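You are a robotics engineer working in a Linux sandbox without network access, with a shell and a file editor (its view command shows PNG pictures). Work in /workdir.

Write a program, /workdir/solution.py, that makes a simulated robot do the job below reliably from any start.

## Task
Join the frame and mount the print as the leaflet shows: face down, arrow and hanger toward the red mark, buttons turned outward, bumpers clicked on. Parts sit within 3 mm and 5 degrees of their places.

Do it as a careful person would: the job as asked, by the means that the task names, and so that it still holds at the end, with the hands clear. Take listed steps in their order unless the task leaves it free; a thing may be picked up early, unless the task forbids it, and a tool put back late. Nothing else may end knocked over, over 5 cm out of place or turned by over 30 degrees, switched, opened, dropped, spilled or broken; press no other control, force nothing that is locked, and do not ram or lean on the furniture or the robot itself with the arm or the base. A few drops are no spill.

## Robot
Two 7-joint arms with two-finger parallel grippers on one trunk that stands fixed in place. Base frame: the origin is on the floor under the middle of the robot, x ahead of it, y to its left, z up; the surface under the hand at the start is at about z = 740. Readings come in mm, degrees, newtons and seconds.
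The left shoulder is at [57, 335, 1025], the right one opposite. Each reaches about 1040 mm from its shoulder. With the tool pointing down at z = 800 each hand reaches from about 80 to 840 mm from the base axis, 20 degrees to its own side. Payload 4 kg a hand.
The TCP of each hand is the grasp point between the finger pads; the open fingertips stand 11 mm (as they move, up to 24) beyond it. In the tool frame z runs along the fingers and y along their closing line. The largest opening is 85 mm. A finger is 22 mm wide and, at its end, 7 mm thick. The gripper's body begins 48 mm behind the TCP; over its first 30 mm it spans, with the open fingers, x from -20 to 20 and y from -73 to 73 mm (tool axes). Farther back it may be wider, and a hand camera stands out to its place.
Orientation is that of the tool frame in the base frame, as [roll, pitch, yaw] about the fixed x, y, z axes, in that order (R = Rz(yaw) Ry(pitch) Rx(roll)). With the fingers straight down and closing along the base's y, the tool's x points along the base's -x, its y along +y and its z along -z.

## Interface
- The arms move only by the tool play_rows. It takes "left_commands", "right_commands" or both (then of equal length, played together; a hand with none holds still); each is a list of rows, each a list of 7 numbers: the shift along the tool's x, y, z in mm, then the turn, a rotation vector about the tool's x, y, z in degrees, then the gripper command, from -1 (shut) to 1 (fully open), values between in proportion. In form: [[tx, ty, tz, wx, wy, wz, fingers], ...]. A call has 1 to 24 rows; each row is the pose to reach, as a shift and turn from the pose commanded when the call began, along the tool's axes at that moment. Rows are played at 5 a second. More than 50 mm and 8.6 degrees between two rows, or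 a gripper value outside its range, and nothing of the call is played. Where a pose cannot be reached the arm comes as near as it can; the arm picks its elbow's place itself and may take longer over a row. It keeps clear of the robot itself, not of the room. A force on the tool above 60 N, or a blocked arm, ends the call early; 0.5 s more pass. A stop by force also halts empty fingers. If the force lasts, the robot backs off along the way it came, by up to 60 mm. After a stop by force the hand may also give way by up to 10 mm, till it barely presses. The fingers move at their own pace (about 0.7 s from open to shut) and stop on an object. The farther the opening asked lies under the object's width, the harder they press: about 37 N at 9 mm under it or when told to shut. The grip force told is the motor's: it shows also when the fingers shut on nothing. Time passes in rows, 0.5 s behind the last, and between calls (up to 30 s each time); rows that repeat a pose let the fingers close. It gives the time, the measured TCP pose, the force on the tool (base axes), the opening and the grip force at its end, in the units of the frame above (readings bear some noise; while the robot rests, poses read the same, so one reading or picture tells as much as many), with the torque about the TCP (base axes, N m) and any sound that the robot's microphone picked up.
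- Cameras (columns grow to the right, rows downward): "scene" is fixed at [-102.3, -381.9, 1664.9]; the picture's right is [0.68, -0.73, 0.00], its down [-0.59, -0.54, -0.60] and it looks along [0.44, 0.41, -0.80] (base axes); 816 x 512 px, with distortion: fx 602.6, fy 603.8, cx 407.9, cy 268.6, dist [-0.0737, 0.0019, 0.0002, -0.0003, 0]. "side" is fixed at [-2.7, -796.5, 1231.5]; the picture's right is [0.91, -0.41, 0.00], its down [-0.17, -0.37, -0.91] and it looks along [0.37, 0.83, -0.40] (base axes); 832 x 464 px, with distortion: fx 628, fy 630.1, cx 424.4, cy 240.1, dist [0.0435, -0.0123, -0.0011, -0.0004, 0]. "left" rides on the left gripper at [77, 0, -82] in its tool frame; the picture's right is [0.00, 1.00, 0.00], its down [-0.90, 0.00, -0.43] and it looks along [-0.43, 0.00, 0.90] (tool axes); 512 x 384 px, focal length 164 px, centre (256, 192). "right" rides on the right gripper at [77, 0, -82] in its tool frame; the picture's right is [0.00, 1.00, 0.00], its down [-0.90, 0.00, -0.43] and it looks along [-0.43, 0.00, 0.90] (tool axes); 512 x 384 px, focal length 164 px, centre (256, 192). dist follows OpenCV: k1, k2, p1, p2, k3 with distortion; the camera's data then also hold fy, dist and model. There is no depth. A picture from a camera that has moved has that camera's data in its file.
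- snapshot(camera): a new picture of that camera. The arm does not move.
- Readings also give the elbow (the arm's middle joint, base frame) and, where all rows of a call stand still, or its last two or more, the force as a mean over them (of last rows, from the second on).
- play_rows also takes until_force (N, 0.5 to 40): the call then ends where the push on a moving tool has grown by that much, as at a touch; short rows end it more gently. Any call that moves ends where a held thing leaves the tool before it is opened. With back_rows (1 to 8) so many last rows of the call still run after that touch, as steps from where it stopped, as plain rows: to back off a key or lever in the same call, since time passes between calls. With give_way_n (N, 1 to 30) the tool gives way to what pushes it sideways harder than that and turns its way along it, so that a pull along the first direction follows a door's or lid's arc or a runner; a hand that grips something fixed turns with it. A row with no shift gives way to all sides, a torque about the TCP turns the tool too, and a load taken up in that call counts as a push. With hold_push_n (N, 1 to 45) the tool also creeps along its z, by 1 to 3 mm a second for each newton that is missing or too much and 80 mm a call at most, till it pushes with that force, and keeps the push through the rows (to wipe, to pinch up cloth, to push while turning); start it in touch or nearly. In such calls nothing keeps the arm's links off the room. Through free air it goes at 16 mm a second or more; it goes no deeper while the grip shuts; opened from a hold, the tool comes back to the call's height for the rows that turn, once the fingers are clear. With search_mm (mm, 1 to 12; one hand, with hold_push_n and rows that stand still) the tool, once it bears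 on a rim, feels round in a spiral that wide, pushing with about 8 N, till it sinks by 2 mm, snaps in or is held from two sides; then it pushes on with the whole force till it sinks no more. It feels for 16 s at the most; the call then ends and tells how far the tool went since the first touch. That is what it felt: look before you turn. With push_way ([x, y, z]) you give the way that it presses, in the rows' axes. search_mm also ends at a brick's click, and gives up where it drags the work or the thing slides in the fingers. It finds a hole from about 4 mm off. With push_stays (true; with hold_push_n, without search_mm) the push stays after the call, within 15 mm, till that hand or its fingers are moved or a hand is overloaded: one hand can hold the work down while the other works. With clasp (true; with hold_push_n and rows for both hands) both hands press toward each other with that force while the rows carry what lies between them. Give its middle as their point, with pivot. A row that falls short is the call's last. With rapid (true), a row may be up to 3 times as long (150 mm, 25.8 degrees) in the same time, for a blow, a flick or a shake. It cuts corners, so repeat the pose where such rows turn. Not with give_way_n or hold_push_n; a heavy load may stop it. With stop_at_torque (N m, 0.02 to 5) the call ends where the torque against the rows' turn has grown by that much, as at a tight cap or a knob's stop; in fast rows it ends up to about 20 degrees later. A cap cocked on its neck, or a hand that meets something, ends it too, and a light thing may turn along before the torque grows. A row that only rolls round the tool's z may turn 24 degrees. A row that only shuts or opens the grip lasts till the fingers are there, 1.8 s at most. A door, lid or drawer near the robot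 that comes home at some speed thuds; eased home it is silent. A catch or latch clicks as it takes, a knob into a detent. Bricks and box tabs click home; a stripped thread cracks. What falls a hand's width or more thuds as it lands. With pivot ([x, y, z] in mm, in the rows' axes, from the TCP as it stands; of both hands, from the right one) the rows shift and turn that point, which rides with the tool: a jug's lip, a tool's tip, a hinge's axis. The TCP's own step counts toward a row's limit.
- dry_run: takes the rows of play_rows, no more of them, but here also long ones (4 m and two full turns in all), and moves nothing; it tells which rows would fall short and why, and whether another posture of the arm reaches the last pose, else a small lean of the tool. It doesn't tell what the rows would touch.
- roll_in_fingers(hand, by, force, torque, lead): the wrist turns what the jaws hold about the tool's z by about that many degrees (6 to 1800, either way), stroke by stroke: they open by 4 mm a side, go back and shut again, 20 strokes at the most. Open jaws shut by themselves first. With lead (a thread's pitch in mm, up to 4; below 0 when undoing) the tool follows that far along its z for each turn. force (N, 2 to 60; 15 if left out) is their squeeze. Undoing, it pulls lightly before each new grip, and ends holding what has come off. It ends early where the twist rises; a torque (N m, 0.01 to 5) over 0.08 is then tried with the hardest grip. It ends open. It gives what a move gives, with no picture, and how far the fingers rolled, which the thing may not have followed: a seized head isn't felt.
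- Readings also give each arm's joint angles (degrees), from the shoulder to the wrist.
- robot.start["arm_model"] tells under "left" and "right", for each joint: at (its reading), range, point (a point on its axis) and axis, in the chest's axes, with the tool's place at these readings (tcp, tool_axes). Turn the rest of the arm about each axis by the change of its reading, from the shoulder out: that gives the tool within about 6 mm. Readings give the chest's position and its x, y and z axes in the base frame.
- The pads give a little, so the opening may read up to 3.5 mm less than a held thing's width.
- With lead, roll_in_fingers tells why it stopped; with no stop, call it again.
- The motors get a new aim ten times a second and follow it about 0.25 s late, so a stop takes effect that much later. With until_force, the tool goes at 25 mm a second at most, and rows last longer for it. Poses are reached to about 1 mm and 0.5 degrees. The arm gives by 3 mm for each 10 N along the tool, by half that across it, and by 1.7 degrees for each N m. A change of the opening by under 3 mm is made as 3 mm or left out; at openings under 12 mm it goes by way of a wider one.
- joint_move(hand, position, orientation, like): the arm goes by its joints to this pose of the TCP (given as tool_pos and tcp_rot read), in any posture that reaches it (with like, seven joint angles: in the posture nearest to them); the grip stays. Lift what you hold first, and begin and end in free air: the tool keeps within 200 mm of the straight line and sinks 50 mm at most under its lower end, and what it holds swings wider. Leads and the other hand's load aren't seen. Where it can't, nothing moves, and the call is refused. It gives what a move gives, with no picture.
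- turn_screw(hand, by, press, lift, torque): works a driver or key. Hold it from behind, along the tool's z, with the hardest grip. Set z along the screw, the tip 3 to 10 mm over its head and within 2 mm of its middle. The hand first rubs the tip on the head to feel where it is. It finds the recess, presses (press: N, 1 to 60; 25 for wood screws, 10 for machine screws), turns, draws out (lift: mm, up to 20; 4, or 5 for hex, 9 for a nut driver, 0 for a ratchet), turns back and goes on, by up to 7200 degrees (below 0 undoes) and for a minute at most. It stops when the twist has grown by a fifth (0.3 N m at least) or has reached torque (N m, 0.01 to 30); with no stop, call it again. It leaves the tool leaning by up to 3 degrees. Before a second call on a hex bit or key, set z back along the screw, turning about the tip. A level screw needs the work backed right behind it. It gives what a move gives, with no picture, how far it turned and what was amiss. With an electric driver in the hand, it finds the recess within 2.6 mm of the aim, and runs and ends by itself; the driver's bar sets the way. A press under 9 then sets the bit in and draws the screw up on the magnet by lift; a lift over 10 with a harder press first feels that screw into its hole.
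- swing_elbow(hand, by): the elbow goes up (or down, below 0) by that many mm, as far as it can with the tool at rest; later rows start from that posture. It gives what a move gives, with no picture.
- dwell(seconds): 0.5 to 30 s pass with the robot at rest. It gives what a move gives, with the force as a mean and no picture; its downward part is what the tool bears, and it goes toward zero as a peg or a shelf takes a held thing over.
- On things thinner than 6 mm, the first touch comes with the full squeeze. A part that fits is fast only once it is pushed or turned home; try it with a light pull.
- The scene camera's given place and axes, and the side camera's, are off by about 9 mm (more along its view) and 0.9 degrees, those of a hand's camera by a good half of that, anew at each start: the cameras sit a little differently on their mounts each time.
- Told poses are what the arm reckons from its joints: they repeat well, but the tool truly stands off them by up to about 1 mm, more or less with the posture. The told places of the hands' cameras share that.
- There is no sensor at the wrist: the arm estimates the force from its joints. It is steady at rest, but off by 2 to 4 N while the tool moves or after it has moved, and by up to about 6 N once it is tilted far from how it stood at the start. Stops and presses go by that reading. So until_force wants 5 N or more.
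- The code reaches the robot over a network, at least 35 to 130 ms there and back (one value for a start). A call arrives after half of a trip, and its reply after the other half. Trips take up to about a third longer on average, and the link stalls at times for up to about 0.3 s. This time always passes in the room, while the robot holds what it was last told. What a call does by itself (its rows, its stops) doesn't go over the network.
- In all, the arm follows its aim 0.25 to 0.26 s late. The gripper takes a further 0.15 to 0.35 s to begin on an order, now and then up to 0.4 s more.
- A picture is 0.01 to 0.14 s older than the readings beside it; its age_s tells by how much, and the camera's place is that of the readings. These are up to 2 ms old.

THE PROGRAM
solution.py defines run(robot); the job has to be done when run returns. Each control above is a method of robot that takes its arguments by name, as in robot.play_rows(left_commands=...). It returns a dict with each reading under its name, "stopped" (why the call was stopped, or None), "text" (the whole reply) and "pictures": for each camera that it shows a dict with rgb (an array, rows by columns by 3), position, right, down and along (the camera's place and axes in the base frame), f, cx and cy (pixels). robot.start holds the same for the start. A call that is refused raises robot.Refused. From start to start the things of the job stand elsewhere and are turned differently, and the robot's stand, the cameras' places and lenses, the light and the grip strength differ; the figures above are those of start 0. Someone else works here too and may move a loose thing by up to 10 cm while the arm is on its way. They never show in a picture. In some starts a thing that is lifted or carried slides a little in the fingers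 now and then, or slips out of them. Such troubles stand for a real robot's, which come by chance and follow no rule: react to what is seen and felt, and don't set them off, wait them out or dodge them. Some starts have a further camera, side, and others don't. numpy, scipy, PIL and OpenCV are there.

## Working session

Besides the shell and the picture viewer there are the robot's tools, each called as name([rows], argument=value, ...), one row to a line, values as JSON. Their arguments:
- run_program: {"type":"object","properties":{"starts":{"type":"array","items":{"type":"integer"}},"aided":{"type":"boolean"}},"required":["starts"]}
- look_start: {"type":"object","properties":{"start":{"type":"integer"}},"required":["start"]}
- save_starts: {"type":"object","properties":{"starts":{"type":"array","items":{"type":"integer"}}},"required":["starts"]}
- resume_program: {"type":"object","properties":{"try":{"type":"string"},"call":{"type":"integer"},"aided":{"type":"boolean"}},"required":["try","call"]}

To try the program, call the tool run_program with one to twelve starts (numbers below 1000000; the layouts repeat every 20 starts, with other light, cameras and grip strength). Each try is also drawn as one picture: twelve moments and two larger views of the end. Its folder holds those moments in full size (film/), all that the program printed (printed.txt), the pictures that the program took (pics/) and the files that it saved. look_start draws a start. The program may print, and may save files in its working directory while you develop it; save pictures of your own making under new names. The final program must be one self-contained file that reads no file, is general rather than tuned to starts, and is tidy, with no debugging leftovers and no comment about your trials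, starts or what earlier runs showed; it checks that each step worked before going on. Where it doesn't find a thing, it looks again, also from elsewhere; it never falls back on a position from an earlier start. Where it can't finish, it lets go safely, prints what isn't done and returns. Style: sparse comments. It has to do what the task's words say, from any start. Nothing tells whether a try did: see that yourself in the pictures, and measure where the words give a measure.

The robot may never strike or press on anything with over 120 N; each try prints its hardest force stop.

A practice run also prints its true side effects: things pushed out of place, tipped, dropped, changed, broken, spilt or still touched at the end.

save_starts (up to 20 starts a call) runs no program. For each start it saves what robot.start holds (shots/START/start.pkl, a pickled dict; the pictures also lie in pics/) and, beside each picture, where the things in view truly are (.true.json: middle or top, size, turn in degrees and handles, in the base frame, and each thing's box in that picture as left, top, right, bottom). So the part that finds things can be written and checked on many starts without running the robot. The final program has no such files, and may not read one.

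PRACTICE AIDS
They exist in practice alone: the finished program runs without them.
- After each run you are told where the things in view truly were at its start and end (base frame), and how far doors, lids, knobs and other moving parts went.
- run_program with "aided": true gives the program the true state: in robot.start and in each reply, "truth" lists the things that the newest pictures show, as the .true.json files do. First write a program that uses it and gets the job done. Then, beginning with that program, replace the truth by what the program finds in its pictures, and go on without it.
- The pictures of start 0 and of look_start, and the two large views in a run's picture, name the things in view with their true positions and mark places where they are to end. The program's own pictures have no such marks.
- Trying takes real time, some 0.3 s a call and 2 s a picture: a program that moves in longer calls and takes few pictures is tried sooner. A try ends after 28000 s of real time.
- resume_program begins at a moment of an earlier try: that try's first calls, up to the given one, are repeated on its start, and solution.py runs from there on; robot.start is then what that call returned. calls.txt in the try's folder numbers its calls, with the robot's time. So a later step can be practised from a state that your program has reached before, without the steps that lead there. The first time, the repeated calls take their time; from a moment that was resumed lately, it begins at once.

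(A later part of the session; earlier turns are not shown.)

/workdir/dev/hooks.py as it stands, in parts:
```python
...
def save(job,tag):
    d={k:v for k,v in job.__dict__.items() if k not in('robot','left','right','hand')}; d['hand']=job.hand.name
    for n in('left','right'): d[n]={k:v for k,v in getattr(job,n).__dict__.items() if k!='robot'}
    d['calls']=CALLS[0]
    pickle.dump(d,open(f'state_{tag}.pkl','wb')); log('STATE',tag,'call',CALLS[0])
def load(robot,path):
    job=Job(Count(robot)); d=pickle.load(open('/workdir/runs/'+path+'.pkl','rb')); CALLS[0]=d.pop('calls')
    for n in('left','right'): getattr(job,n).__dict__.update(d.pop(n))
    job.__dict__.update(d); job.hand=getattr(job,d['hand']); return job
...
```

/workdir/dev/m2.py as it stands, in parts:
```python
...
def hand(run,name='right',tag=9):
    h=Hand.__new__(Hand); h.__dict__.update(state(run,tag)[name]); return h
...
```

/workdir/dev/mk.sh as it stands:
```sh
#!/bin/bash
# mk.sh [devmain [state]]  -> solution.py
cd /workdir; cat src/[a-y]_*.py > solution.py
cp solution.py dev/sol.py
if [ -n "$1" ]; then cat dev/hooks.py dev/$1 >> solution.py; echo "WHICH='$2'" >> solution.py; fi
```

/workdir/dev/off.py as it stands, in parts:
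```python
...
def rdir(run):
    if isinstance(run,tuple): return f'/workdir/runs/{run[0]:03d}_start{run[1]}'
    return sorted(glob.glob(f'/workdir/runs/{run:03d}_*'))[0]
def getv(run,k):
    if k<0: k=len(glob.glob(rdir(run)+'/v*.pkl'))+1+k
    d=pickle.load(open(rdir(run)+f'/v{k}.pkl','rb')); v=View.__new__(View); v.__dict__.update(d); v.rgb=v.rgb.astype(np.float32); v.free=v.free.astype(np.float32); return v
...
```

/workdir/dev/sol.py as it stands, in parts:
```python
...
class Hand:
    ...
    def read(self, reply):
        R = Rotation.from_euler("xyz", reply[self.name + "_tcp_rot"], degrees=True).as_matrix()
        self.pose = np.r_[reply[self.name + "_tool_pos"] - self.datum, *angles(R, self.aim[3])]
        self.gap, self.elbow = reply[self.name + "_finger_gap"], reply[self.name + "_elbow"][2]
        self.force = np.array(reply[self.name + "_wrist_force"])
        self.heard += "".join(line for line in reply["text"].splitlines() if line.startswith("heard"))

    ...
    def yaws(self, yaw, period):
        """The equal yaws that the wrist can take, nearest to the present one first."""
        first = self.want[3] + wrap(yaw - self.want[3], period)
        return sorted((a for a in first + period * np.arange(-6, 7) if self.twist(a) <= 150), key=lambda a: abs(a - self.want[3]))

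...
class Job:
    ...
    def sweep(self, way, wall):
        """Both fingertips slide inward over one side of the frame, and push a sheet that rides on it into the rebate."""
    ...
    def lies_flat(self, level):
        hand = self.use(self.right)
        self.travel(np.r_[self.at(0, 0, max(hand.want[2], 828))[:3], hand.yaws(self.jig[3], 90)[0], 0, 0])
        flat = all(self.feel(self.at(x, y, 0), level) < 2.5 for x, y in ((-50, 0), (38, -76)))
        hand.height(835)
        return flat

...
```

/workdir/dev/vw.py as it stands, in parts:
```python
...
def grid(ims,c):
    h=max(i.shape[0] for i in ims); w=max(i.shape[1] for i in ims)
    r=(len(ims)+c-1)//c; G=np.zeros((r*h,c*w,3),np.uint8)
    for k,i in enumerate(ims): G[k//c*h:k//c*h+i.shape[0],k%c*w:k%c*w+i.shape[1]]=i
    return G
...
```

View /workdir/view/a.png

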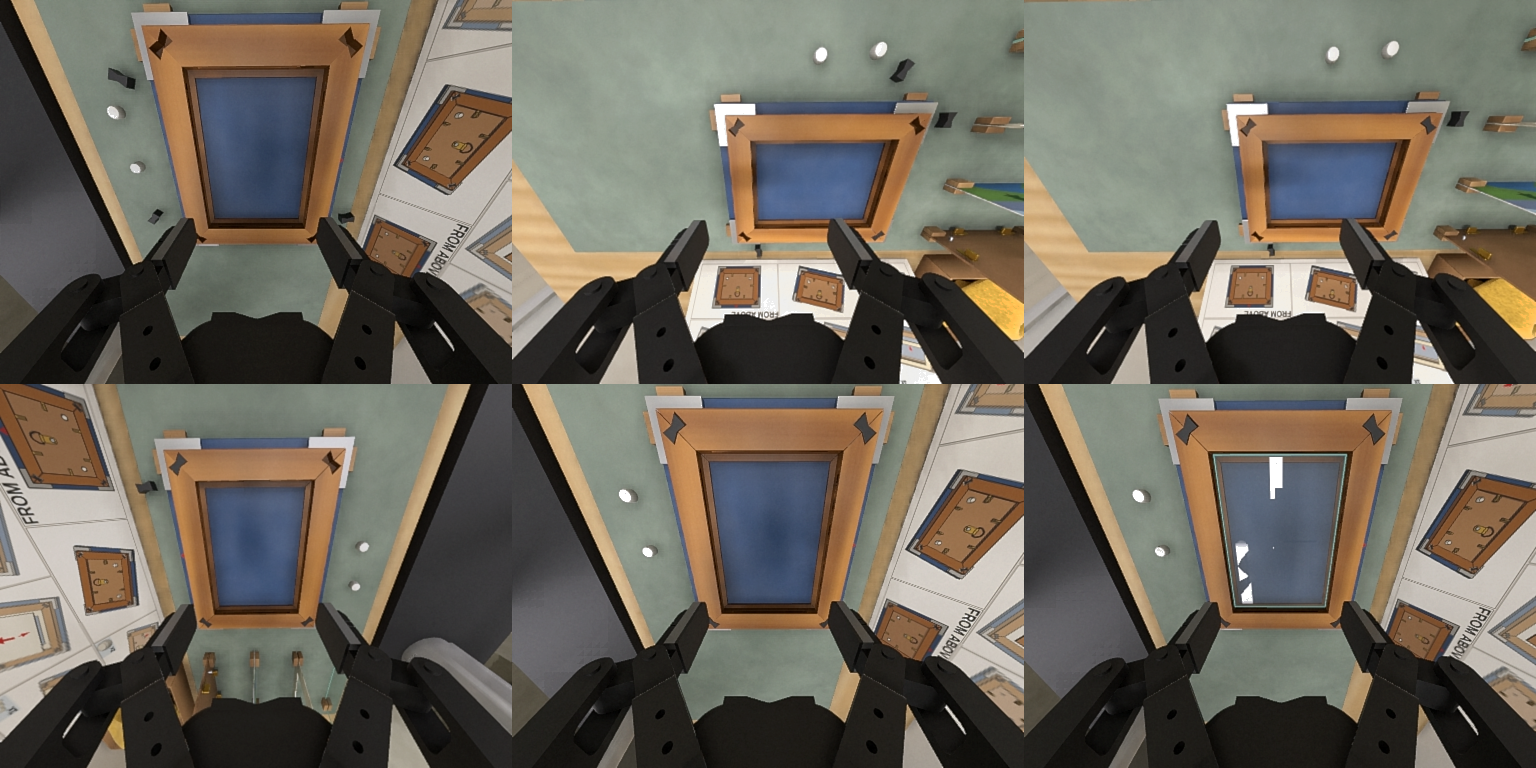

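```bash
cd /workdir; cut -c1-215 runs/044_start55/log.txt | awk '/STATE 6/{p=1} p' | sed 's/ q \[.*//' | head -64; ls runs/044_start55/film; cd dev; cat > a_.py <<'E'
from off import *
fs=sorted(glob.glob(rdir((44,55))+'/film/*.png'))[-4:]
vw.save('a',vw.grid([cv2.imread(f)[...,::-1] for f in fs],2))
E
python3 a_.py
```

```text
STATE 6 call 554
#555 r [418.64 81.28 880. -90. 0. 0. ] err [-0.04 -0.88 1.1 0.3 0.6 0.1 ] gap 85.1 F [-0.2 -1.8 -0.6] T [ 0.35 0.29 -0.12]
VIEW 75 right [418.48 80.86 880.3 -89.8 0.6 0.2 ]
jig [-0.18 -0.24 0. 0.03] 0.9626865671641791
#558 r [418.46 101.05 930. -89.98 0. 0. ] err [-0.36 -0.45 0.1 0.08 -0.1 -0. ] gap 85.1 F [ 0.2 -1.3 -1.4] T [ 0.1 0.12 -0.02]
#559 r [340.12 251.4 915. -89.98 90. 0.04] err [-1.22 0. 0.1 -0.02 0. -0.04] gap 26.4 F [-2.1 -0.2 1.8] T [0.03 0.09 0.07]
#560 r [340.12 266.4 855. -89.98 90. 0.04] err [-0.62 0.1 0.7 -0.02 0. -0.04] gap 26.4 F [-0.8 1.5 1.1] T [0.04 0.09 0.24]
#561 r [340.1 296.4 855. -89.98 90. 0.04] err [-0.5 0. 0.5 -0.02 0. -0.04] gap 26.4 F [-0.6 -0.7 2.1] T [-0.05 -0.06 0.25] {'until_force': 7}
#562 r [340.1 296.4 855. -89.98 90. 0.04] err [-0.5 0. 0.5 -0.02 0. -0.04] gap 1.6 F [-0.7 -0.6 2.1] T [-0.04 -0.01 0.26] {'bears': True}
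edge 1.6
#563 r [340.1 296.4 905. -89.98 90. 0.04] err [ 0.9 -0.8 0.1 -0.02 0. -0.04] gap 1.6 F [-1.7 0.8 0.6] T [ 0.15 -0.03 -0.1 ]
#564 r [340.2 71.01 930. -89.98 90. 0.04] err [ 0.6 -0.01 -0. -0.02 0. -0.04] gap 1.6 F [-0.7 0. 1.8] T [-0.08 0.06 0.15]
#565 r [ 456.49 21.06 930. -179.98 75. 0.03] err [ 1.21 -0.36 0.1 -0.2 0.2 -0.13] gap 1.6 F [-3.9 -1.5 1.5] T [ 0.02 0. -0.26]
#566 r [ 464.83 9.17 905.63 -186.36 65.19 5.31] err [ 0.57 0.53 0.17 -0.08 -0.09 0.04] gap 1.6 F [-2.1 -1.4 0.8] T [ 0.04 -0.05 0.03]
#567 r [ 464.83 9.17 873.63 -186.36 65.19 5.31] err [ 0.07 0.53 -0.73 -0.1 0.11 0.01] gap 1.6 F [-1.7 -1.1 0.5] T [0.21 0.02 0.07]

#568 r [ 464.83 9.17 856.63 -186.36 65.19 5.31] err [-0.03 -0.47 1.27 -0.02 0.79 -0.04] gap 1.9 F [-1. -1.6 3.2] T [ 0.61 -0.02 0.22] {'bears': True}
#569 r [ 474.33 9.17 856.63 -186.36 65.19 5.31] err [-1.13 -0.47 1.17 0.31 0.76 0.47] gap 1.9 F [-3.4 -0.2 2.3] T [ 0.56 -0.04 0.22] {'bears': True}
#570 r [ 459.5 9.16 853.16 -179.98 65. 0.03] err [ 0.2 -0.66 1.24 0.27 0.4 -0.07] gap 1.6 F [-1.3 -1.2 1.7] T [0.57 0. 0.1 ] {'bears': True}
#571 r [ 457.5 17.16 851.16 -179.98 65. 0.03] err [ 0.7 -1.96 1.24 0.03 0.6 -0.46] gap 1.6 F [-0.8 -4.8 2.8] T [ 0.63 -0.24 0.03] {'bears': True}
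#572 r [ 457. 17.16 848.66 -179.98 65. 0.03] err [ 1.3 -2.06 2.14 0.03 0.8 -0.46] gap 1.9 F [-0.9 -5.9 4.5] T [ 0.66 -0.17 -0.01] {'bears': True}
#573 r [ 457. 17.16 848.66 -179.98 65. 0.03] err [ 1. -1.76 1.74 -0.1 0.8 -0.36] gap 40.0 F [-1.9 -1.3 -0.4] T [ 0.32 0.04 -0.04] {'bears': True}
#574 r [ 456.5 16.75 833.67 -179.98 58. 0.02] err [ 0.4 0.05 0.43 0.34 0. -0.01] gap 40.0 F [-1.6 -0.9 0.8] T [ 0.14 -0.05 0.05] {'bears': True}
#575 r [ 456.5 17.68 819.09 -179.98 48. 0.02] err [ 0.6 0.42 -0.49 0.32 0.1 0.16] gap 40.0 F [-2.3 -0.9 0.5] T [ 0.24 -0.24 0.03] {'bears': True}
#576 r [ 456.49 22.55 810.8 -179.98 30. 0.01] err [ 0.61 -0.05 0.2 0.2 0.1 0. ] gap 40.0 F [-1.9 -0.6 -1.3] T [ 0.24 -0.11 -0.01] {'bears': True}
#577 r [ 456.49 26.5 804.89 -179.98 15. 0.01] err [ 0.01 0.1 1.4 0.04 -0.1 0.31] gap 40.3 F [-1.1 -1.4 2.7] T [ 0.13 0.13 -0.02] {'bears': True}
#578 r [ 456.49 28.06 804.74 -179.98 0. 0. ] err [ 0.11 0.04 -0.14 -0.12 0. 0.2 ] gap 40.0 F [-1.8 -1.6 -1.5] T [ 0.26 -0.04 0. ] {'bears': True}
#579 r [ 456.49 28.06 801.74 -179.98 0. 0. ] err [ 0.21 0.14 1.06 -0.12 0.1 0.1 ] gap 40.0 F [-2. -1.6 1.8] T [0.13 0.01 0.02] {'bears': True}
#580 r [ 456.49 32.06 801.74 -179.98 0. 0. ] err [ 0.71 -1.36 1.56 -0.12 -0.1 0.1 ] gap 40.3 F [-2.1 -3.6 2.6] T [ 0.16 -0.06 -0.06] {'bears': True}
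#581 r [ 456.49 32.06 835. -179.98 0. 0. ] err [-0.19 0.24 -0.4 -0.12 0. -0. ] gap 40.0 F [-0.3 -1.4 -3.1] T [ 0.38 0.07 -0.04]
#582 r [ 418.46 101.05 835. -179.98 0. 0. ] err [ 0.14 -0.15 -0.4 0.18 -0.2 -0.1 ] gap 40.0 F [ 0.1 -2.1 -0.8] T [ 0.33 0.27 -0.04]
#583 r [ 418.46 101.05 835. -179.98 0. 0. ] err [ 0.14 -0.25 -0.4 0.28 0. 0. ] gap 40.0 F [-0.3 -2.2 -0.5] T [ 0.34 0.21 -0.02]
#584 r [ 368.46 101.03 818.6 -179.98 0. 0. ] err [ 0.54 -0.13 0.5 0.18 0.1 -0.2 ] gap 40.0 F [-0.3 -0.9 -0.3] T [ 0.15 0.2 -0.07]
#585 r [ 368.62 100.99 818.75 -179.92 0.03 -0.06] err [-0.02 0.11 0.45 0.22 0.07 -0.04] gap 0.0 F [-0.3 -1.3 -0.1] T [ 0.22 0.21 -0.07] {'bears': True}
#586 r [ 368.46 101.03 787.6 -179.98 0. 0. ] err [ 0.24 -0.63 13.3 0.28 0.1 -0.1 ] gap 0.0 F [-1.8 -1.8 1.3] T [ 0.21 -0.02 -0.08] {'until_force': 6} TOUCH
felt 6.2999999999999545
#587 r [ 368.7 100.4 835. -179.98 0. 0. ] err [ 0.1 0.1 -0.4 -0.32 -0. 0. ] gap 0.0 F [-0.6 -1.9 0.6] T [ 0.3 0.1 -0.08]
#588 r [ 320.46 101.01 828. -179.98 0. 0. ] err [-0.56 0.29 -0.4 -0.12 0. -0. ] gap 63.2 F [ 1.7 -1.8 -1.1] T [ 0.21 0.51 -0.02]
#589 r [ 320.46 101.01 812.17 -179.98 0. 0. ] err [ 0.04 0.29 -0.27 -0.02 0. 0.1 ] gap 70.1 F [-0.4 -1. -0.8] T [0.21 0.11 0.01]
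#590 r [ 320.46 101.01 792.17 -179.98 0. 0. ] err [ 0.04 0.09 4.53 -0.02 0.1 0.1 ] gap 70.1 F [-0.9 -0.8 0.1] T [ 0.07 0.12 -0.04] {'until_force': 6} TOUCH
sweep 180 0.5291803737221699
#591 r [ 342.46 101.02 796.4 -179.98 0. 0. ] err [-0.36 0.48 0.2 -0.02 0.1 0.1 ] gap 70.1 F [-3.9 -0.3 1.5] T [ 0.07 -0.25 0. ] {'until_force': 12}
#592 r [ 342.46 101.02 828. -179.98 0. 0. ] err [ 0.74 0.18 -0.2 -0.02 0.1 0. ] gap 70.1 F [-0.7 -1. -2.9] T [ 0.19 0.12 -0.16]
#593 r [ 418.46 101.05 828. -179.98 0. 0. ] err [ 0.24 0.25 -0. -0.02 -0. 0.3 ] gap 70.1 F [-2.4 -0.2 -2.3] T [ 0.01 -0.07 -0.02]
#594 r [ 418.46 101.05 828. -179.98 0. 0. ] err [ 0.04 0.15 0.2 -0.02 0. 0. ] gap 70.1 F [-2.4 -0.7 -1.9] T [ 0.1 -0.09 0. ]
#595 r [ 368.46 101.03 818.6 -179.98 0. 0. ] err [-0.06 -0.53 -0.1 -0.03 -0.2 -0.3 ] gap 70.1 F [ 0.1 -1.3 -1.1] T [0.24 0.17 0.02]
#596 r [ 368.44 100.87 818.57 -179.98 -0.06 -0.09] err [-0.34 -0.07 0.03 -0.02 -0.14 -0.11] gap 0.0 F [-0.9 -1.4 -1.4] T [0.19 0.19 0.03] {'bears': True}
#597 r [ 368.46 101.03 787.6 -179.98 0. 0. ] err [-0.26 -0.03 12.9 -0.03 -0.2 -0.3 ] gap 0.0 F [-0.5 -1.8 -0.6] T [0.29 0.12 0. ] {'until_force': 6} TOUCH
felt 5.899999999999977
#598 r [ 368.2 101. 835. -179.98 0. 0. ] err [ 0.3 0. -0.1 -0.02 -0. 0.2 ] gap 0.0 F [-1.2 -0.5 -2.1] T [ 0.06 -0.04 0.06]
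#599 r [ 418.51 -21.95 828. -269.98 0. 0. ] err [-0.51 -0.45 -0.7 -0.02 0.2 0.1 ] gap 70.1 F [-1.9 -0.8 -1.8] T [ 0.18 -0.16 -0.09]
#600 r [ 418.51 -21.95 812.17 -269.98 0. 0. ] err [ 0.29 -0.25 0.03 0.18 0.1 0.1 ] gap 70.1 F [-1.2 -1.9 -0.8] T [ 0.41 -0.01 -0.13]
#601 r [ 418.51 -21.95 792.17 -269.98 0. 0. ] err [ 0.49 -0.25 4.43 0.18 0.1 0.1 ] gap 70.1 F [ 0.1 -0.6 1.3] T [-0.01 0.18 -0.01] {'until_force': 6} TOUCH
sweep 270 0.4291803737221471
#602 r [ 418.5 0.05 796.3 -269.98 0. 0. ] err [-0.4 0.35 0.3 0.08 0. -0. ] gap 70.1 F [ 0.6 -2.1 -0.3] T [ 0.29 0.17 -0.06] {'until_force': 12}
#603 r [ 418.5 0.05 828. -269.98 0. 0. ] err [-0.6 -0.35 0.2 -0.02 -0.1 -0. ] gap 70.1 F [-0.7 -0.7 -1.4] T [ 0.02 0.05 -0.07]
#604 r [ 418.46 101.05 828. -269.98 0. 0. ] err [-0.66 0.65 -0.8 -0.02 -0.5 -0. ] gap 70.1 F [-1.2 -1.4 -3.5] T [0.24 0.07 0.01]
#605 r [ 418.46 101.05 828. -269.98 0. 0. ] err [ 0.44 0.15 -0.4 -0.02 -0.2 -0. ] gap 70.1 F [-2.2 -1.2 -2.7] T [ 0.25 -0.16 0.09]
#606 r [ 368.46 101.03 818.6 -269.98 0. 0. ] err [ 0.24 0.27 0.1 -0.02 -0.1 -0.1 ] gap 70.1 F [ 1. -1. -0.7] T [ 0.22 0.32 -0.01]
#607 r [ 368.53 101.11 818.63 -269.98 -0.03 -0.03] err [ 0.17 0.19 -0.23 -0.02 -0.07 0.03] gap 0.0 F [ 0.3 -0.8 -0.6] T [0.13 0.18 0.06] {'bears': True}
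#608 r [ 368.46 101.03 787.6 -269.98 0. 0. ] err [-0.06 0.67 12. -0.02 -0.2 -0. ] gap 0.0 F [ 0.2 -2.2 0.7] T [ 0.27 0.25 -0.01] {'until_force': 6} TOUCH
felt 5.0
#609 r [ 368.4 101.7 835. -269.98 0. 0. ] err [-0.2 -0.6 0.1 -0.03 0.3 -0.2 ] gap 0.0 F [ 0. -0.6 -0.8] T [ 0.11 0.13 -0.05]
#610 r [ 368.4 101.7 940. -269.98 0. 0. ] err [ 0.2 -0.7 0.7 0.08 0.5 0.1 ] gap 69.6 F [-0.1 -0.8 -1.7] T [0.3 0.23 0.01]
00_0s.png
01_41s.png
02_86s.png
03_125s.png
04_177s.png
05_274s.png
06_378s.png
07_581s.png
08_683s.png
09_801s.png
10_987s.png
11_1098s.png
```

View /workdir/view/a.png

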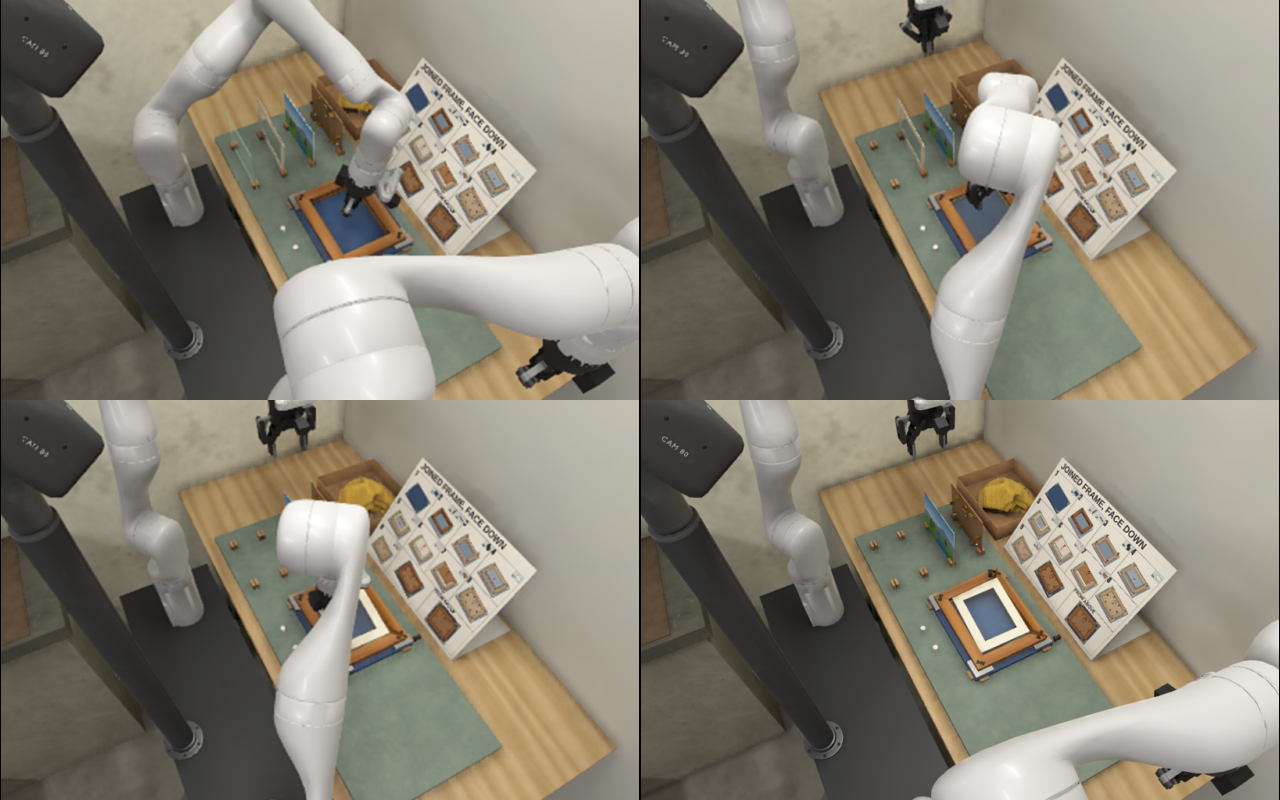

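```bash
cd /workdir; cut -c1-260 runs/044_start55/log.txt | awk '/^#610/{p=1} p' | sed 's/ q \[.*//' | grep -E 'until|felt|sweep|heard' | head -44; cd dev; cat > a_.py <<'E'
from off import *
fs=sorted(glob.glob(rdir((44,55))+'/film/*.png'))
ims=[vw.up(cv2.imread(f)[...,::-1][170:300,260:440],4) for f in fs[-2:]]
v=getv((44,55),75); 
vw.save('a',vw.grid(ims,2))
E
python3 a_.py
```

```text
#613 r [ 516.46 101.09 792.17 -179.98 0. 0. ] err [-0.36 0.01 4.43 -0.02 0.1 0. ] gap 70.1 F [-1.3 -0.7 -0.3] T [-0.01 0. 0.11] {'until_force': 6} TOUCH
sweep 0 0.4291803737221471
#614 r [ 494.46 101.08 796.3 -179.98 0. 0. ] err [ 4.84 -0.88 1. -0.52 0.09 -0.6 ] gap 70.1 F [ 6.3 -2.3 -1.9] T [ 0.31 -0.05 -0.3 ] {'until_force': 12}
#622 r [ 368.46 101.03 787.6 -179.98 0. 0. ] err [ 0.24 -0.33 11.7 -0.02 0.1 -0.1 ] gap 0.0 F [ 0.3 -1.6 2.7] T [ 0.26 0.36 -0.05] {'until_force': 6} TOUCH
felt 4.699999999999932
#628 l [418.41 224.05 792.17 90.02 0. 0. ] err [ 0.84 1.31 6.03 0.18 0.2 -0.1 ] gap 70.4 F [-1.5 0.3 1.7] T [ 0.1 -0.22 0.2 ] {'until_force': 6} TOUCH
sweep 90 2.02918037372217
#629 l [418.42 202.05 797.9 90.02 0. 0. ] err [-0.57 0.01 1.8 0.28 -0.1 -0.4 ] gap 70.7 F [1. 3.5 6.5] T [-0.01 0.14 0.27] {'until_force': 12}
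#637 r [368.46 101.03 787.6 -89.98 0. 0. ] err [-0.26 2.17 12.9 -0.02 0.1 0.2 ] gap 0.0 F [-0.8 0.2 2.1] T [ 0.13 0.18 -0.05] {'until_force': 6} TOUCH
felt 5.899999999999977
#641 r [ 320.46 101.01 792.17 -179.98 0. 0. ] err [-0.16 -0.51 4.43 0.08 0. -0.1 ] gap 70.1 F [-0.2 -3.3 1.7] T [0.51 0.14 0.03] {'until_force': 6} TOUCH
sweep 180 0.4291803737221471
#642 r [ 342.46 101.02 796.3 -179.98 0. 0. ] err [-0.46 0.18 -0. 0.18 0.1 0. ] gap 70.4 F [-2.4 -1.8 1.1] T [ 0.36 -0.01 -0.03] {'until_force': 12}
#648 r [ 368.46 101.03 787.6 -179.98 0. 0. ] err [-0.16 0.27 13.1 -0.32 -0. -0.2 ] gap 0.0 F [-1.3 -1.6 2.3] T [ 0.3 -0.05 0.1 ] {'until_force': 6} TOUCH
felt 6.100000000000023
#652 r [ 418.51 -21.95 792.17 -269.98 0. 0. ] err [-0.21 0.35 4.43 0.18 -0.2 -0. ] gap 70.4 F [-1.1 -0.6 1.2] T [ 0.2 0.06 -0.06] {'until_force': 6} TOUCH
sweep 270 0.4291803737221471
#653 r [ 418.5 0.05 796.3 -269.98 0. 0. ] err [ 0.1 -0.15 0.5 -0.02 0.2 0.2 ] gap 70.4 F [-0.3 -2.5 -1. ] T [ 0.48 0.02 -0.06] {'until_force': 12}
#659 r [ 368.46 101.03 787.6 -269.98 0. 0. ] err [ 0.54 0.27 12.6 -0.12 0.1 -0.2 ] gap 0.0 F [-1.8 -0.7 1.4] T [ 0.17 -0.07 0.03] {'until_force': 6} TOUCH
felt 5.600000000000023
#664 r [ 516.46 101.09 792.17 -179.98 0. 0. ] err [ 0.84 0.61 9.93 0.18 -0. 0.1 ] gap 70.1 F [-1.2 -1.1 2.1] T [0.18 0. 0.09] {'until_force': 6} TOUCH
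sweep 0 5.929180373722147
#665 r [ 494.46 101.08 801.8 -179.98 0. 0. ] err [ 2.14 -0.18 5.4 -0.02 0.2 -0.3 ] gap 70.4 F [ 3.5 -2.9 6.7] T [ 0.41 0.25 -0.03] {'until_force': 12}
#673 r [ 368.46 101.03 787.6 -179.98 0. 0. ] err [-0.56 -0.13 13.1 -0.02 0. 0. ] gap 0.0 F [-1.9 0.3 1. ] T [ 0.02 -0.06 0.07] {'until_force': 6} TOUCH
felt 6.100000000000023
#679 l [418.41 224.05 792.17 90.02 0. 0. ] err [ 0.14 0.91 15.93 -0.03 0.3 -0.2 ] gap 70.7 F [1. 0.5 1.5] T [0.15 0.01 0.26] {'until_force': 6} TOUCH
sweep 90 11.929180373722147
#680 l [418.42 202.05 807.8 90.02 0. 0. ] err [-0.97 0.51 0.6 0.08 -0.1 -0.2 ] gap 70.7 F [-0.7 3.1 3.1] T [-0.08 -0.01 0.11] {'until_force': 12}
#688 r [368.46 101.03 787.6 -89.98 0. 0. ] err [ 0.24 1.07 13.1 -0.12 0.2 0.1 ] gap 0.0 F [-2.1 -2.1 0.8] T [ 0.37 -0.04 -0.11] {'until_force': 6} TOUCH
felt 6.100000000000023
#692 r [ 320.46 101.01 792.17 -179.98 0. 0. ] err [-0.06 0.19 4.53 0.08 0. 0. ] gap 70.7 F [ 0.7 -1.2 0.3] T [ 0.26 0.28 -0.04] {'until_force': 6} TOUCH
sweep 180 0.5291803737221699
#693 r [ 342.46 101.02 796.4 -179.98 0. 0. ] err [ 0.24 -1.12 0.2 -0.02 0. 0. ] gap 70.7 F [-0.5 -1.3 -0.4] T [ 0.21 0.11 -0.06] {'until_force': 12}
#699 r [ 368.46 101.03 787.6 -179.98 0. 0. ] err [ 0.34 -0.13 13.2 0.08 -0.1 -0.2 ] gap 0.0 F [ 0.1 -0.6 0.8] T [ 0.11 0.17 -0.01] {'until_force': 6} TOUCH
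felt 6.199999999999932
#703 r [ 418.51 -21.95 792.17 -269.98 0. 0. ] err [0.09 0.15 5.33 0.28 0.1 0. ] gap 65.9 F [-0.7 -1. 1.8] T [ 0.32 0.22 -0.05] {'until_force': 6} TOUCH
sweep 270 1.3291803737221244
#704 r [ 418.5 0.05 797.2 -269.98 0. 0. ] err [ 0.1 -0.55 -0.5 -0.32 -0.1 0. ] gap 70.4 F [-0.9 -4. 2.2] T [ 0.53 -0.01 -0.05] {'until_force': 12}
#710 r [ 368.46 101.03 787.6 -269.98 0. 0. ] err [ 0.04 -0.13 12.6 0.08 -0.1 -0.1 ] gap 0.0 F [-0.7 -1.2 1.8] T [0.14 0.04 0.01] {'until_force': 6} TOUCH
felt 5.600000000000023
#715 r [ 516.46 101.09 792.17 -179.98 0. 0. ] err [ 0.54 0.11 9.73 -0.22 -0.1 0.1 ] gap 69.1 F [-0.5 -1.2 2.8] T [ 0.14 0. -0.04] {'until_force': 6} TOUCH
sweep 0 5.729180373722102
#716 r [ 494.46 101.08 801.6 -179.98 0. 0. ] err [ 6.94 -0.58 5.7 0.38 0.3 -0.6 ] gap 70.4 F [2. 0.5 1.5] T [-0.03 0.41 0.05] {'until_force': 12} TOUCH
#724 r [ 368.46 101.03 787.6 -179.98 0. 0. ] err [ 0.14 0.57 13.2 -0.02 0.1 0.2 ] gap 0.0 F [ 0.4 -1.3 -0.7] T [ 0.2 0.21 -0.21] {'until_force': 6} TOUCH
```

View /workdir/view/a.png

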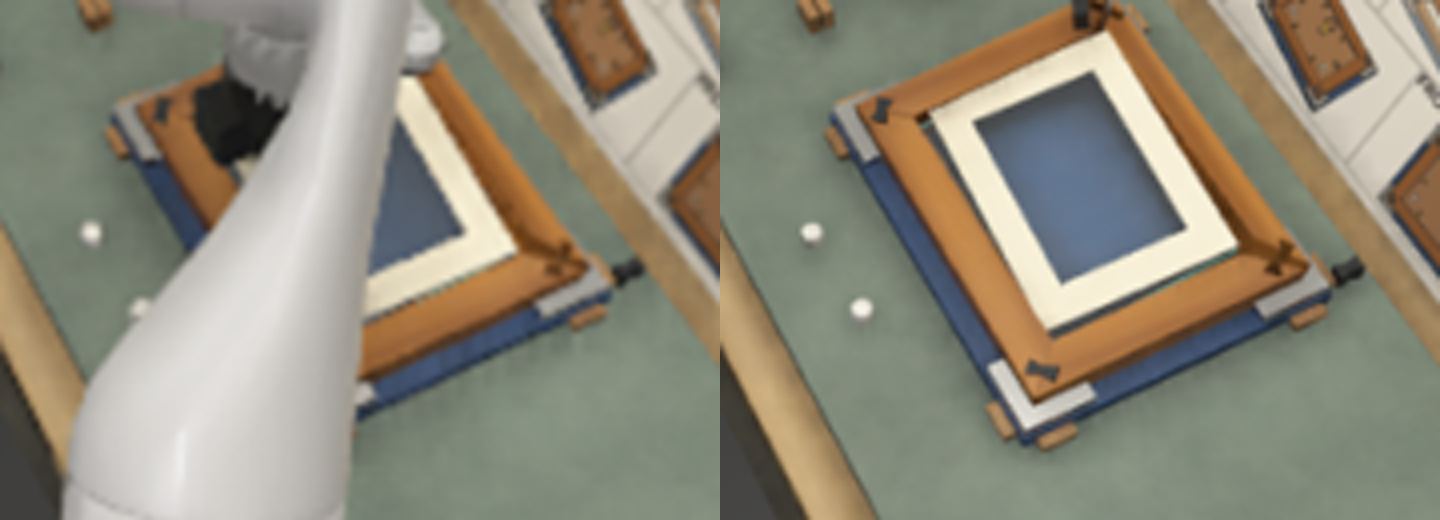

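```bash
cd /workdir/dev; cat >> hooks.py <<'E'
def resync(job,robot,**yaws):
    for n in('left','right'):
        h=getattr(job,n); h.aim[3]=yaws.get(n,h.aim[3]); h.read(robot.start); h.aim=h.pose.copy(); h.want=h.pose.copy(); h.opening=round(h.gap)
def tell(job,cam='scene',pat=('mould','key','mount','acryl')):
    o=job.hand.robot.snapshot(camera=cam); J=np.r_[job.jig[:2],0]
    print(' | '.join(f"{t['name'][:5]} {np.round(np.array(t['centre'])-J).astype(int).tolist()} {t.get('yaw')} {t.get('tilt','')}" for t in o.get('truth',[]) if any(p in t['name'] for p in pat)))
E
cat > t7.py <<'E'
def run(robot):
    job=load(robot,'044_start55/state_6'); resync(job,robot,right=-180)
    job.sheets.pop(0)
    tell(job,'right')
    for way, wall in ((180, 66), (270, 91), (0, 66), (90, 91)) * 2:
        job.lies_flat(771); print('felt'); tell(job,job.hand.name)
        job.sweep(way,wall); print('sweep',way); tell(job,job.hand.name)
E
./mk.sh t7.py
```

```text
(no output)
```

resume_program(try="044_start55", call=581, aided=true)

```text
start 55: the program ran to its end; ended at 1002 s after 117 calls; force stops 1, the hardest at 76 N; side effects: none; picture: runs/045_start55/film.png
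truly, at the start (base frame, mm): long moulding middle [569.0, -258.0, 760.0], turned 77.0 degrees; long moulding middle [355.0, -200.0, 761.0], turned -90.0 degrees; short moulding middle [408.0, -148.0, 761.0], turned 91.0 degrees; short moulding middle [269.0, -289.0, 761.0], turned 65.0 degrees; butterfly key middle [331.0, 259.0, 758.0], turned 0.0 degrees; butterfly key middle [279.0, 186.0, 758.0], turned -25.0 degrees; butterfly key middle [268.0, 16.0, 758.0], turned 50.0 degrees; butterfly key middle [550.0, 13.0, 758.0], turned 10.0 degrees; acrylic sheet middle [252.0, 395.0, 817.0], turned -90.0 degrees; large window mount middle [338.0, 395.0, 817.0], turned -90.0 degrees; river print middle [423.0, 395.0, 817.0], turned 90.0 degrees; buttoned back middle [507.0, 395.0, 817.0], turned -90.0 degrees; wall bumper middle [260.0, 155.0, 757.0], turned 27.0 degrees; wall bumper middle [264.0, 91.0, 757.0], turned 163.0 degrees; upper right frame button middle [504.0, 353.0, 871.0], turned to -0.0 degrees (shut 90.0, open 0.0); right frame button middle [505.0, 316.0, 815.0], turned to -0.0 degrees (shut 90.0, open 0.0)
truly, at the end (base frame, mm): long moulding middle [339.0, 99.0, 771.0], turned -90.0 degrees; long moulding middle [494.0, 99.0, 771.0], turned 90.0 degrees; short moulding middle [416.0, 201.0, 774.0], turned 180.0 degrees; short moulding middle [417.0, -2.0, 771.0], turned 0.0 degrees; butterfly key middle [497.0, -7.0, 775.0], turned 46.0 degrees; butterfly key middle [335.0, 205.0, 776.0], turned 45.0 degrees; butterfly key middle [497.0, 205.0, 780.0], turned 137.0 degrees; butterfly key middle [336.0, -6.0, 775.0], turned 137.0 degrees; acrylic sheet middle [415.0, 99.0, 770.0], turned -90.0 degrees; large window mount middle [421.0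, 103.0, 779.0], turned -94.0 degrees; river print middle [423.0, 395.0, 817.0], turned 90.0 degrees; buttoned back middle [507.0, 395.0, 817.0], turned -90.0 degrees; wall bumper middle [260.0, 155.0, 757.0], turned 27.0 degrees; wall bumper middle [264.0, 91.0, 757.0], turned 163.0 degrees; joining jig middle [417.0, 100.0, 761.0], turned -90.0 degrees; joining board middle [387.0, 100.0, 755.0], turned -90.0 degrees
truly, parts that move: upper right frame button turns from 90 (shut) to 0 (open) degrees: -0 at the start, -0 to -0 on the way, -0 at the end; right frame button turns from 90 (shut) to 0 (open) degrees: -0 at the start, -0 to -0 on the way, 0 at the end; upper left frame button turns from 90 (shut) to 0 (open) degrees: -0 at the start, -0 to -0 on the way, -0 at the end
3, 2, 779] -94.0 3
felt
long  [-80, -2, 771] -90.0 0 | long  [75, -2, 771] 90.0 0 | short [-2, 100, 774] 180.0 2 | short [-2, -104, 771] 0.0 0 | butte [79, -108, 775] 47.0 0 | butte [-84, 104, 776] 45.0 2 | butte [79, 104, 780] 135.0 3 | butte [-83, -107, 775] 138.0 0 | acryl [-3, -2, 770] -90.0 1 | large [3, 2, 779] -94.0 3
sweep 180
long  [-79, -1, 771] -90.0 0 | long  [75, -2, 771] 90.0 0 | short [-2, 100, 774] 180.0 2 | short [-2, -104, 771] 0.0 0 | butte [79, -108, 775] 47.0 0 | butte [-83, 104, 776] 45.0 2 | butte [79, 104, 780] 135.0 3 | butte [-83, -107, 775] 137.0 0 | acryl [-3, -2, 770] -90.0 1 | large [3, 2, 779] -94.0 3
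felt
long  [-80, -2, 771] -90.0 0 | long  [75, -2, 771] 90.0 0 | short [-2, 101, 774] 180.0 2 | short [-2, -104, 771] 0.0 0 | butte [79, -108, 775] 47.0 0 | butte [-84, 104, 776] 45.0 1 | butte [79, 104, 781] 135.0 8 | butte [-83, -107, 775] 137.0 0 | acryl [-3, -2, 770] -90.0 1 | large [3, 2, 779] -94.0 3
sweep 270
long  [-80, -2, 771] -90.0 0 | long  [75, -1, 771] 90.0 0 | short [-2, 101, 774] 180.0 2 | short [-2, -103, 771] 0.0 0 | butte [79, -107, 775] 46.0 0 | butte [-84, 104, 776] 45.0 2 | butte [79, 104, 780] 135.0 7 | butte [-83, -107, 775] 137.0 0 | acryl [-4, -2, 770] -90.0 1 | large [3, 2, 779] -94.0 3
felt
long  [-80, -2, 771] -90.0 0 | long  [75, -2, 771] 90.0 0 | short [-2, 101, 774] 180.0 3 | short [-2, -103, 771] 0.0 0 | butte [79, -107, 775] 46.0 0 | butte [-84, 104, 776] 45.0 1 | butte [79, 104, 781] 135.0 7 | butte [-83, -107, 775] 137.0 0 | acryl [-4, -2, 770] -90.0 2 | large [3, 2, 779] -94.0 3
sweep 0
long  [-80, -2, 771] -90.0 0 | long  [75, -2, 771] 90.0 0 | short [-3, 100, 774] 180.0 2 | short [-2, -103, 771] 0.0 0 | butte [79, -108, 775] 46.0 0 | butte [-84, 104, 776] 45.0 2 | butte [78, 104, 781] 137.0 6 | butte [-83, -107, 775] 137.0 0 | acryl [-4, -2, 770] -90.0 1 | large [2, 2, 779] -94.0 3
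felt
long  [-80, -2, 771] -90.0 0 | long  [75, -2, 771] 90.0 0 | short [-3, 101, 774] 180.0 2 | short [-2, -103, 771] 0.0 0 | butte [79, -108, 775] 46.0 0 | butte [-84, 104, 776] 45.0 2 | butte [79, 104, 780] 135.0 5 | butte [-83, -107, 775] 138.0 0 | acryl [-4, -2, 770] -90.0 1 | large [2, 3, 779] -94.0 3
sweep 90
long  [-80, -2, 771] -90.0 0 | long  [75, -2, 771] 90.0 0 | short [-3, 100, 774] 180.0 2 | short [-2, -103, 771] 0.0 0 | butte [78, -108, 775] 46.0 0 | butte [-84, 104, 776] 45.0 2 | butte [78, 104, 780] 137.0 1 | butte [-83, -107, 775] 137.0 0 | acryl [-4, -2, 770] -90.0 1 | large [2, 2, 779] -94.0 3
```

```bash
cd /workdir; head -16 runs/045_start55/printed.txt
```

```text
long  [-78, -1, 771] -90.0 0 | long  [76, -1, 771] 90.0 0 | short [-2, 102, 773] 180.0 4 | short [-1, -103, 771] 0.0 0 | butte [79, -107, 775] 48.0 0 | butte [-83, 105, 776] 47.0 3 | butte [80, 105, 778] 135.0 3 | butte [-82, -107, 775] 135.0 0 | acryl [-2, 0, 770] -90.0 1 | large [12, 1, 780] -95.0 2
felt
long  [-78, -1, 771] -90.0 0 | long  [76, -1, 771] 90.0 0 | short [-2, 101, 773] 180.0 1 | short [-1, -103, 771] 0.0 0 | butte [80, -107, 775] 48.0 0 | butte [-83, 105, 776] 47.0 2 | butte [80, 105, 779] 135.0 4 | butte [-82, -107, 775] 135.0 0 | acryl [-2, 0, 770] -90.0 1 | large [12, 1, 780] -95.0 3
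sweep 180
long  [-78, -1, 771] -90.0 0 | long  [76, -1, 771] 90.0 0 | short [-1, 101, 773] 180.0 1 | short [-1, -103, 771] 0.0 0 | butte [80, -107, 775] 48.0 0 | butte [-82, 105, 776] 46.0 1 | butte [80, 105, 779] 135.0 4 | butte [-82, -107, 775] 135.0 0 | acryl [-2, 0, 770] -90.0 1 | large [12, 1, 780] -95.0 3
felt
long  [-78, -1, 771] -90.0 0 | long  [76, -1, 771] 90.0 0 | short [-1, 101, 774] 180.0 1 | short [-1, -103, 771] 0.0 0 | butte [80, -107, 775] 48.0 0 | butte [-82, 105, 776] 46.0 2 | butte [80, 105, 779] 135.0 4 | butte [-82, -107, 775] 135.0 0 | acryl [-2, 0, 770] -90.0 1 | large [12, 1, 779] -95.0 3
sweep 270
long  [-78, -1, 771] -90.0 0 | long  [76, -1, 771] 90.0 0 | short [-1, 101, 774] 180.0 2 | short [-1, -103, 771] 0.0 0 | butte [80, -107, 775] 47.0 0 | butte [-82, 105, 776] 47.0 2 | butte [80, 105, 780] 135.0 3 | butte [-82, -107, 775] 135.0 0 | acryl [-2, 0, 770] -90.0 1 | large [14, 3, 779] -95.0 3
felt
long  [-78, -1, 771] -90.0 0 | long  [76, -1, 771] 90.0 0 | short [-1, 101, 774] 180.0 2 | short [-1, -103, 771] 0.0 0 | butte [80, -107, 775] 47.0 0 | butte [-82, 105, 776] 47.0 2 | butte [80, 105, 780] 135.0 5 | butte [-82, -107, 775] 135.0 0 | acryl [-2, 0, 770] -90.0 2 | large [13, 2, 779] -95.0 3
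sweep 0
long  [-80, -1, 771] -90.0 0 | long  [75, -1, 771] 90.0 0 | short [-3, 101, 774] 180.0 1 | short [-2, -103, 771] 0.0 0 | butte [79, -107, 775] 47.0 0 | butte [-84, 105, 776] 45.0 2 | butte [79, 104, 780] 135.0 4 | butte [-84, -107, 775] 138.0 0 | acryl [-4, -1, 770] -90.0 1 | large [2, 2, 779] -94.0 3
felt
long  [-80, -2, 771] -90.0 0 | long  [75, -1, 771] 90.0 0 | short [-3, 101, 774] 180.0 2 | short [-2, -103, 771] 0.0 0 | butte [79, -107, 775] 47.0 0 | butte [-84, 104, 776] 46.0 1 | butte [78, 104, 780] 135.0 2 | butte [-83, -107, 775] 138.0 0 | acryl [-4, -1, 770] -90.0 1 | large [2, 2, 779] -94.0 3
sweep 90
```

```bash
cd /workdir; for f in runs/03[3-9]_*/log.txt runs/04[0-4]_*/log.txt; do n=$(grep -c '^edge' $f); s=$(grep -c '^sweep' $f); [ $n -gt 0 ] && echo -n "$(echo $f | cut -c6-16):$n/$s  "; done; echo; cut -c1-200 runs/044_start49/log.txt | awk '/STATE 7/{p=1} /STATE 3/{p=0} p' | sed 's/ q \[.*//' | grep -E "^(edge|felt|sweep|STATE)|65\. +-?0\.[0-9]*\] err" ; for s in 45 46 51; do echo $s; grep -E "65\. +-?0\.[0-9]* *\] err" runs/044_start$s/log.txt | awk 'NR%3==0' | cut -c1-150; done
```

```text
038_start0/:3/0  039_start0/:2/1  040_start22:4/0  040_start25:4/0  040_start43:4/0  040_start77:4/0  040_start80:4/0  041_start24:4/0  041_start28:4/0  041_start37:4/0  044_start45:4/0  044_start46:4/0  044_start49:4/2  044_start51:4/0  044_start55:2/12  
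STATE 7 call 435
edge 2.0
#454 r [ 458.87 -41.85 851.16 -180.06 65. -0.07] err [ 0.83 -0.45 0.24 -0.3 -0. -0.21] gap 2.0 F [-2.3 -0.9 -1.7] T [-0.06 -0.19 -0.27] {'bears': True}
#455 r [ 456.88 -33.85 849.16 -180.06 65. -0.07] err [ 0.02 0.25 0.24 -0.4 -0. -0.33] gap 2.0 F [-1.4 -1.3 -1.7] T [ 0.01 -0.32 -0.32] {'bears': True}
#456 r [ 456.38 -33.85 846.66 -180.06 65. -0.07] err [ 0.52 0.15 0.04 -0.4 0.1 -0.33] gap 2.0 F [-1.1 -1.1 -0.7] T [-0.15 -0.21 -0.22] {'bears': True}
#457 r [ 456.38 -33.85 846.66 -180.06 65. -0.07] err [ 0.52 0.15 -0.06 -0.4 0.1 -0.33] gap 40.0 F [-1.1 -1. -0.9] T [-0.17 -0.17 -0.21] {'bears': True}
felt 0.0
felt -0.10000000000002274
STATE 6 call 475
edge 1.6
#491 r [ 458.88 -41.73 853.16 -180.06 65. -0.07] err [ 0.42 -0.07 0.24 -0.24 -0.1 -0.27] gap 1.6 F [-2. -0.3 -0.9] T [-0.06 -0.16 -0.39] {'bears': True}
#492 r [ 456.89 -33.72 851.16 -180.06 65. -0.07] err [ 0.21 0.02 -0.26 -0.24 -0.1 -0.27] gap 1.6 F [-0.9 -1.2 -1.1] T [ 0.01 -0.24 -0.27] {'bears': True}
#493 r [ 456.39 -33.72 848.66 -180.06 65. -0.07] err [ 0.91 -0.08 0.84 0.02 -0.1 -0.1 ] gap 1.6 F [-0.1 -0.8 -1.5] T [ 0.01 -0.16 -0.44] {'bears': True}
#494 r [ 456.39 -33.72 848.66 -180.06 65. -0.07] err [ 0.21 0.42 0.34 0.02 -0.1 -0.1 ] gap 40.0 F [-2.2 -1. -0.9] T [-0.08 -0.2 -0.42] {'bears': True}
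felt -0.7000000000000455
felt -0.5
STATE 5 call 512
edge 1.3
#539 r [ 459.33 -41.63 854.66 -179.98 65. 0.02] err [-0.23 -0.37 0.74 -0.01 0.2 0.37] gap 1.3 F [-0.7 -1.3 -0.3] T [ 0.24 0.06 -0.23] {'bears': True}
#540 r [ 457.33 -33.63 852.66 -179.98 65. 0.02] err [-0.43 0.13 0.64 0.09 0.4 0.48] gap 1.6 F [-1.2 -2.9 0.2] T [ 0.47 -0.02 -0.13] {'bears': True}
#541 r [ 456.83 -33.63 850.16 -179.98 65. 0.02] err [ 0.07 -0.87 0.94 -0.01 0.5 0.36] gap 1.6 F [-1.3 -2.2 -0.2] T [ 0.56 -0.03 -0.15] {'bears': True}
#542 r [ 456.83 -33.63 850.16 -179.98 65. 0.02] err [ 0.37 0.03 0.04 0.06 -0.2 0.31] gap 40.0 F [-1.2 -1.2 -1.2] T [-0.05 -0.17 -0.24] {'bears': True}
felt 9.600000000000023
sweep 180 0.5291803737221699
felt -0.6000000000000227
felt -0.7000000000000455
STATE 4 call 574
edge 3.2
#590 r [ 459.25 -41.67 856.66 -180.03 65. -0.03] err [ 0.05 -0.33 1.04 -0.14 0.2 -0.03] gap 2.9 F [-0.9 -0.5 -1.8] T [ 0.16 -0.11 -0.2 ] {'bears': True}
#591 r [ 457.25 -33.67 854.66 -180.03 65. -0.03] err [-0.15 -0.03 0.64 -0.27 0.4 0.07] gap 3.2 F [-1. 0. -0.1] T [ 0.03 -0.26 -0.33] {'bears': True}
#592 r [ 456.75 -33.67 852.16 -180.03 65. -0.03] err [ 0.15 -0.33 1.04 -0.33 0.6 0.12] gap 3.2 F [-0.9 0.4 -0.7] T [ 0.27 -0.05 -0.3 ] {'bears': True}
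#593 r [ 456.75 -33.67 852.16 -180.03 65. -0.03] err [ 0.05 -0.43 0.24 -0.2 -0.2 0.02] gap 40.0 F [-1.7 0. -1.4] T [ 0.02 -0.21 -0.33] {'bears': True}
felt 8.600000000000023
sweep 180 1.3291803737221244
felt -0.7000000000000455
felt -0.6000000000000227
45
#436 r [ 505.22 -83.88 846.66 -180.01 65. -0.01] err [-0.22 0.28 0.14 -0.32 0.1 -0.11] gap 2.0 F [-0.4 -6.1 1.1] T [-0.02 -0.51 -0.12] {'bears': True}
#472 r [ 505.53 -84.26 851.16 -180.08 65. -0.09] err [-0.83 -0.54 0.24 -0.12 -0.3 -0.13] gap 1.7 F [-2.5 -6.3 2. ] T [-0.05 -0.34 -0.36] {'bears': Tru
#519 r [ 507.54 -91.95 854.66 -179.98 65. 0.02] err [ 0.56 -0.05 0.34 -0.31 0. 0.02] gap 1.2 F [-1.3 -6.4 1.8] T [-0.05 -0.35 -0.16] {'bears': True} q
#522 r [ 505.04 -83.95 850.16 -179.98 65. 0.02] err [-0.24 -0.35 -0.36 -0.05 0.1 0.2 ] gap 40.0 F [-0.6 -6.6 3.1] T [-0.2 -0.22 0.02] {'bears': True} 
#560 r [ 505.28 -84.15 852.16 -180.1 65. -0.11] err [-0.28 -0.15 -0.26 -0.1 0.1 -0.12] gap 2.9 F [-2.1 -5.2 2.5] T [-0.15 -0.48 -0.62] {'bears': True}
46
#476 r [ 505.93 -132.05 846.66 -180.09 65. -0.1 ] err [ 0.07 0.15 0.14 -0.11 -0. -0.13] gap 2.0 F [-1.4 1.8 2.5] T [-0.21 -0.26 -0.28] {'bears': True}
#512 r [ 505.92 -132.43 851.16 -180.23 65. -0.26] err [ 0.18 0.33 0.04 -0.13 -0.1 -0.03] gap 1.7 F [-0.8 0.8 3.5] T [-0.51 -0.1 -0.18] {'bears': True}
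#560 r [ 507.64 -141.05 854.66 -180.28 65. -0.32] err [-0.24 -0.95 -0.66 0.11 0.1 -0.13] gap 1.3 F [-1.3 0.5 4.7] T [-0.63 0.05 -0.16] {'bears': True}
#563 r [ 505.18 -133.04 850.16 -180.28 65. -0.32] err [ 0.22 0.24 -0.26 0.14 0.2 0.04] gap 39.9 F [-1.6 1.5 2.4] T [-0.46 0.01 -0.15] {'bears': True} 
#602 r [ 505.15 -132.95 852.16 -180.32 65. -0.37] err [ 0.25 0.35 0.34 0.09 0.2 -0.03] gap 2.6 F [0.2 0.3 1.7] T [-0.33 -0.12 0.2 ] {'bears': True} q 
51
#476 r [ 455. -35.71 846.66 -180.11 65. -0.12] err [ 0.3 -0.89 0.14 -0.15 0.2 -0.05] gap 2.0 F [3.9 0.9 1.9] T [-0.44 0.43 0.26] {'bears': True} q [-3
#512 r [ 455.65 -35.86 851.16 -180.09 65. -0.11] err [ 0.55 -0.94 0.04 -0.11 -0.1 -0.12] gap 1.7 F [ 3.5 -1.7 2.8] T [-0.55 0.43 0.46] {'bears': True}
#559 r [ 457.61 -43.55 854.66 -180.11 65. -0.13] err [ 0.39 -0.15 0.34 0.15 0.1 0.29] gap 1.2 F [1. 1. 3.1] T [-0.62 0.26 0.24] {'bears': True} q [-36
#562 r [ 455.13 -35.55 850.16 -180.11 65. -0.13] err [ 0.27 -0.05 0.24 0.05 0. 0.18] gap 40.0 F [3.8 0.4 2.8] T [-0.5 0.4 0.57] {'bears': True} q [-35
#601 r [ 455.53 -35.54 852.16 -180.09 65. -0.1 ] err [-0.23 0.14 0.04 -0.18 0.2 -0.08] gap 2.9 F [ 3.9 -0.8 4.7] T [-0.91 0.4 0.43] {'bears': True} q 
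```

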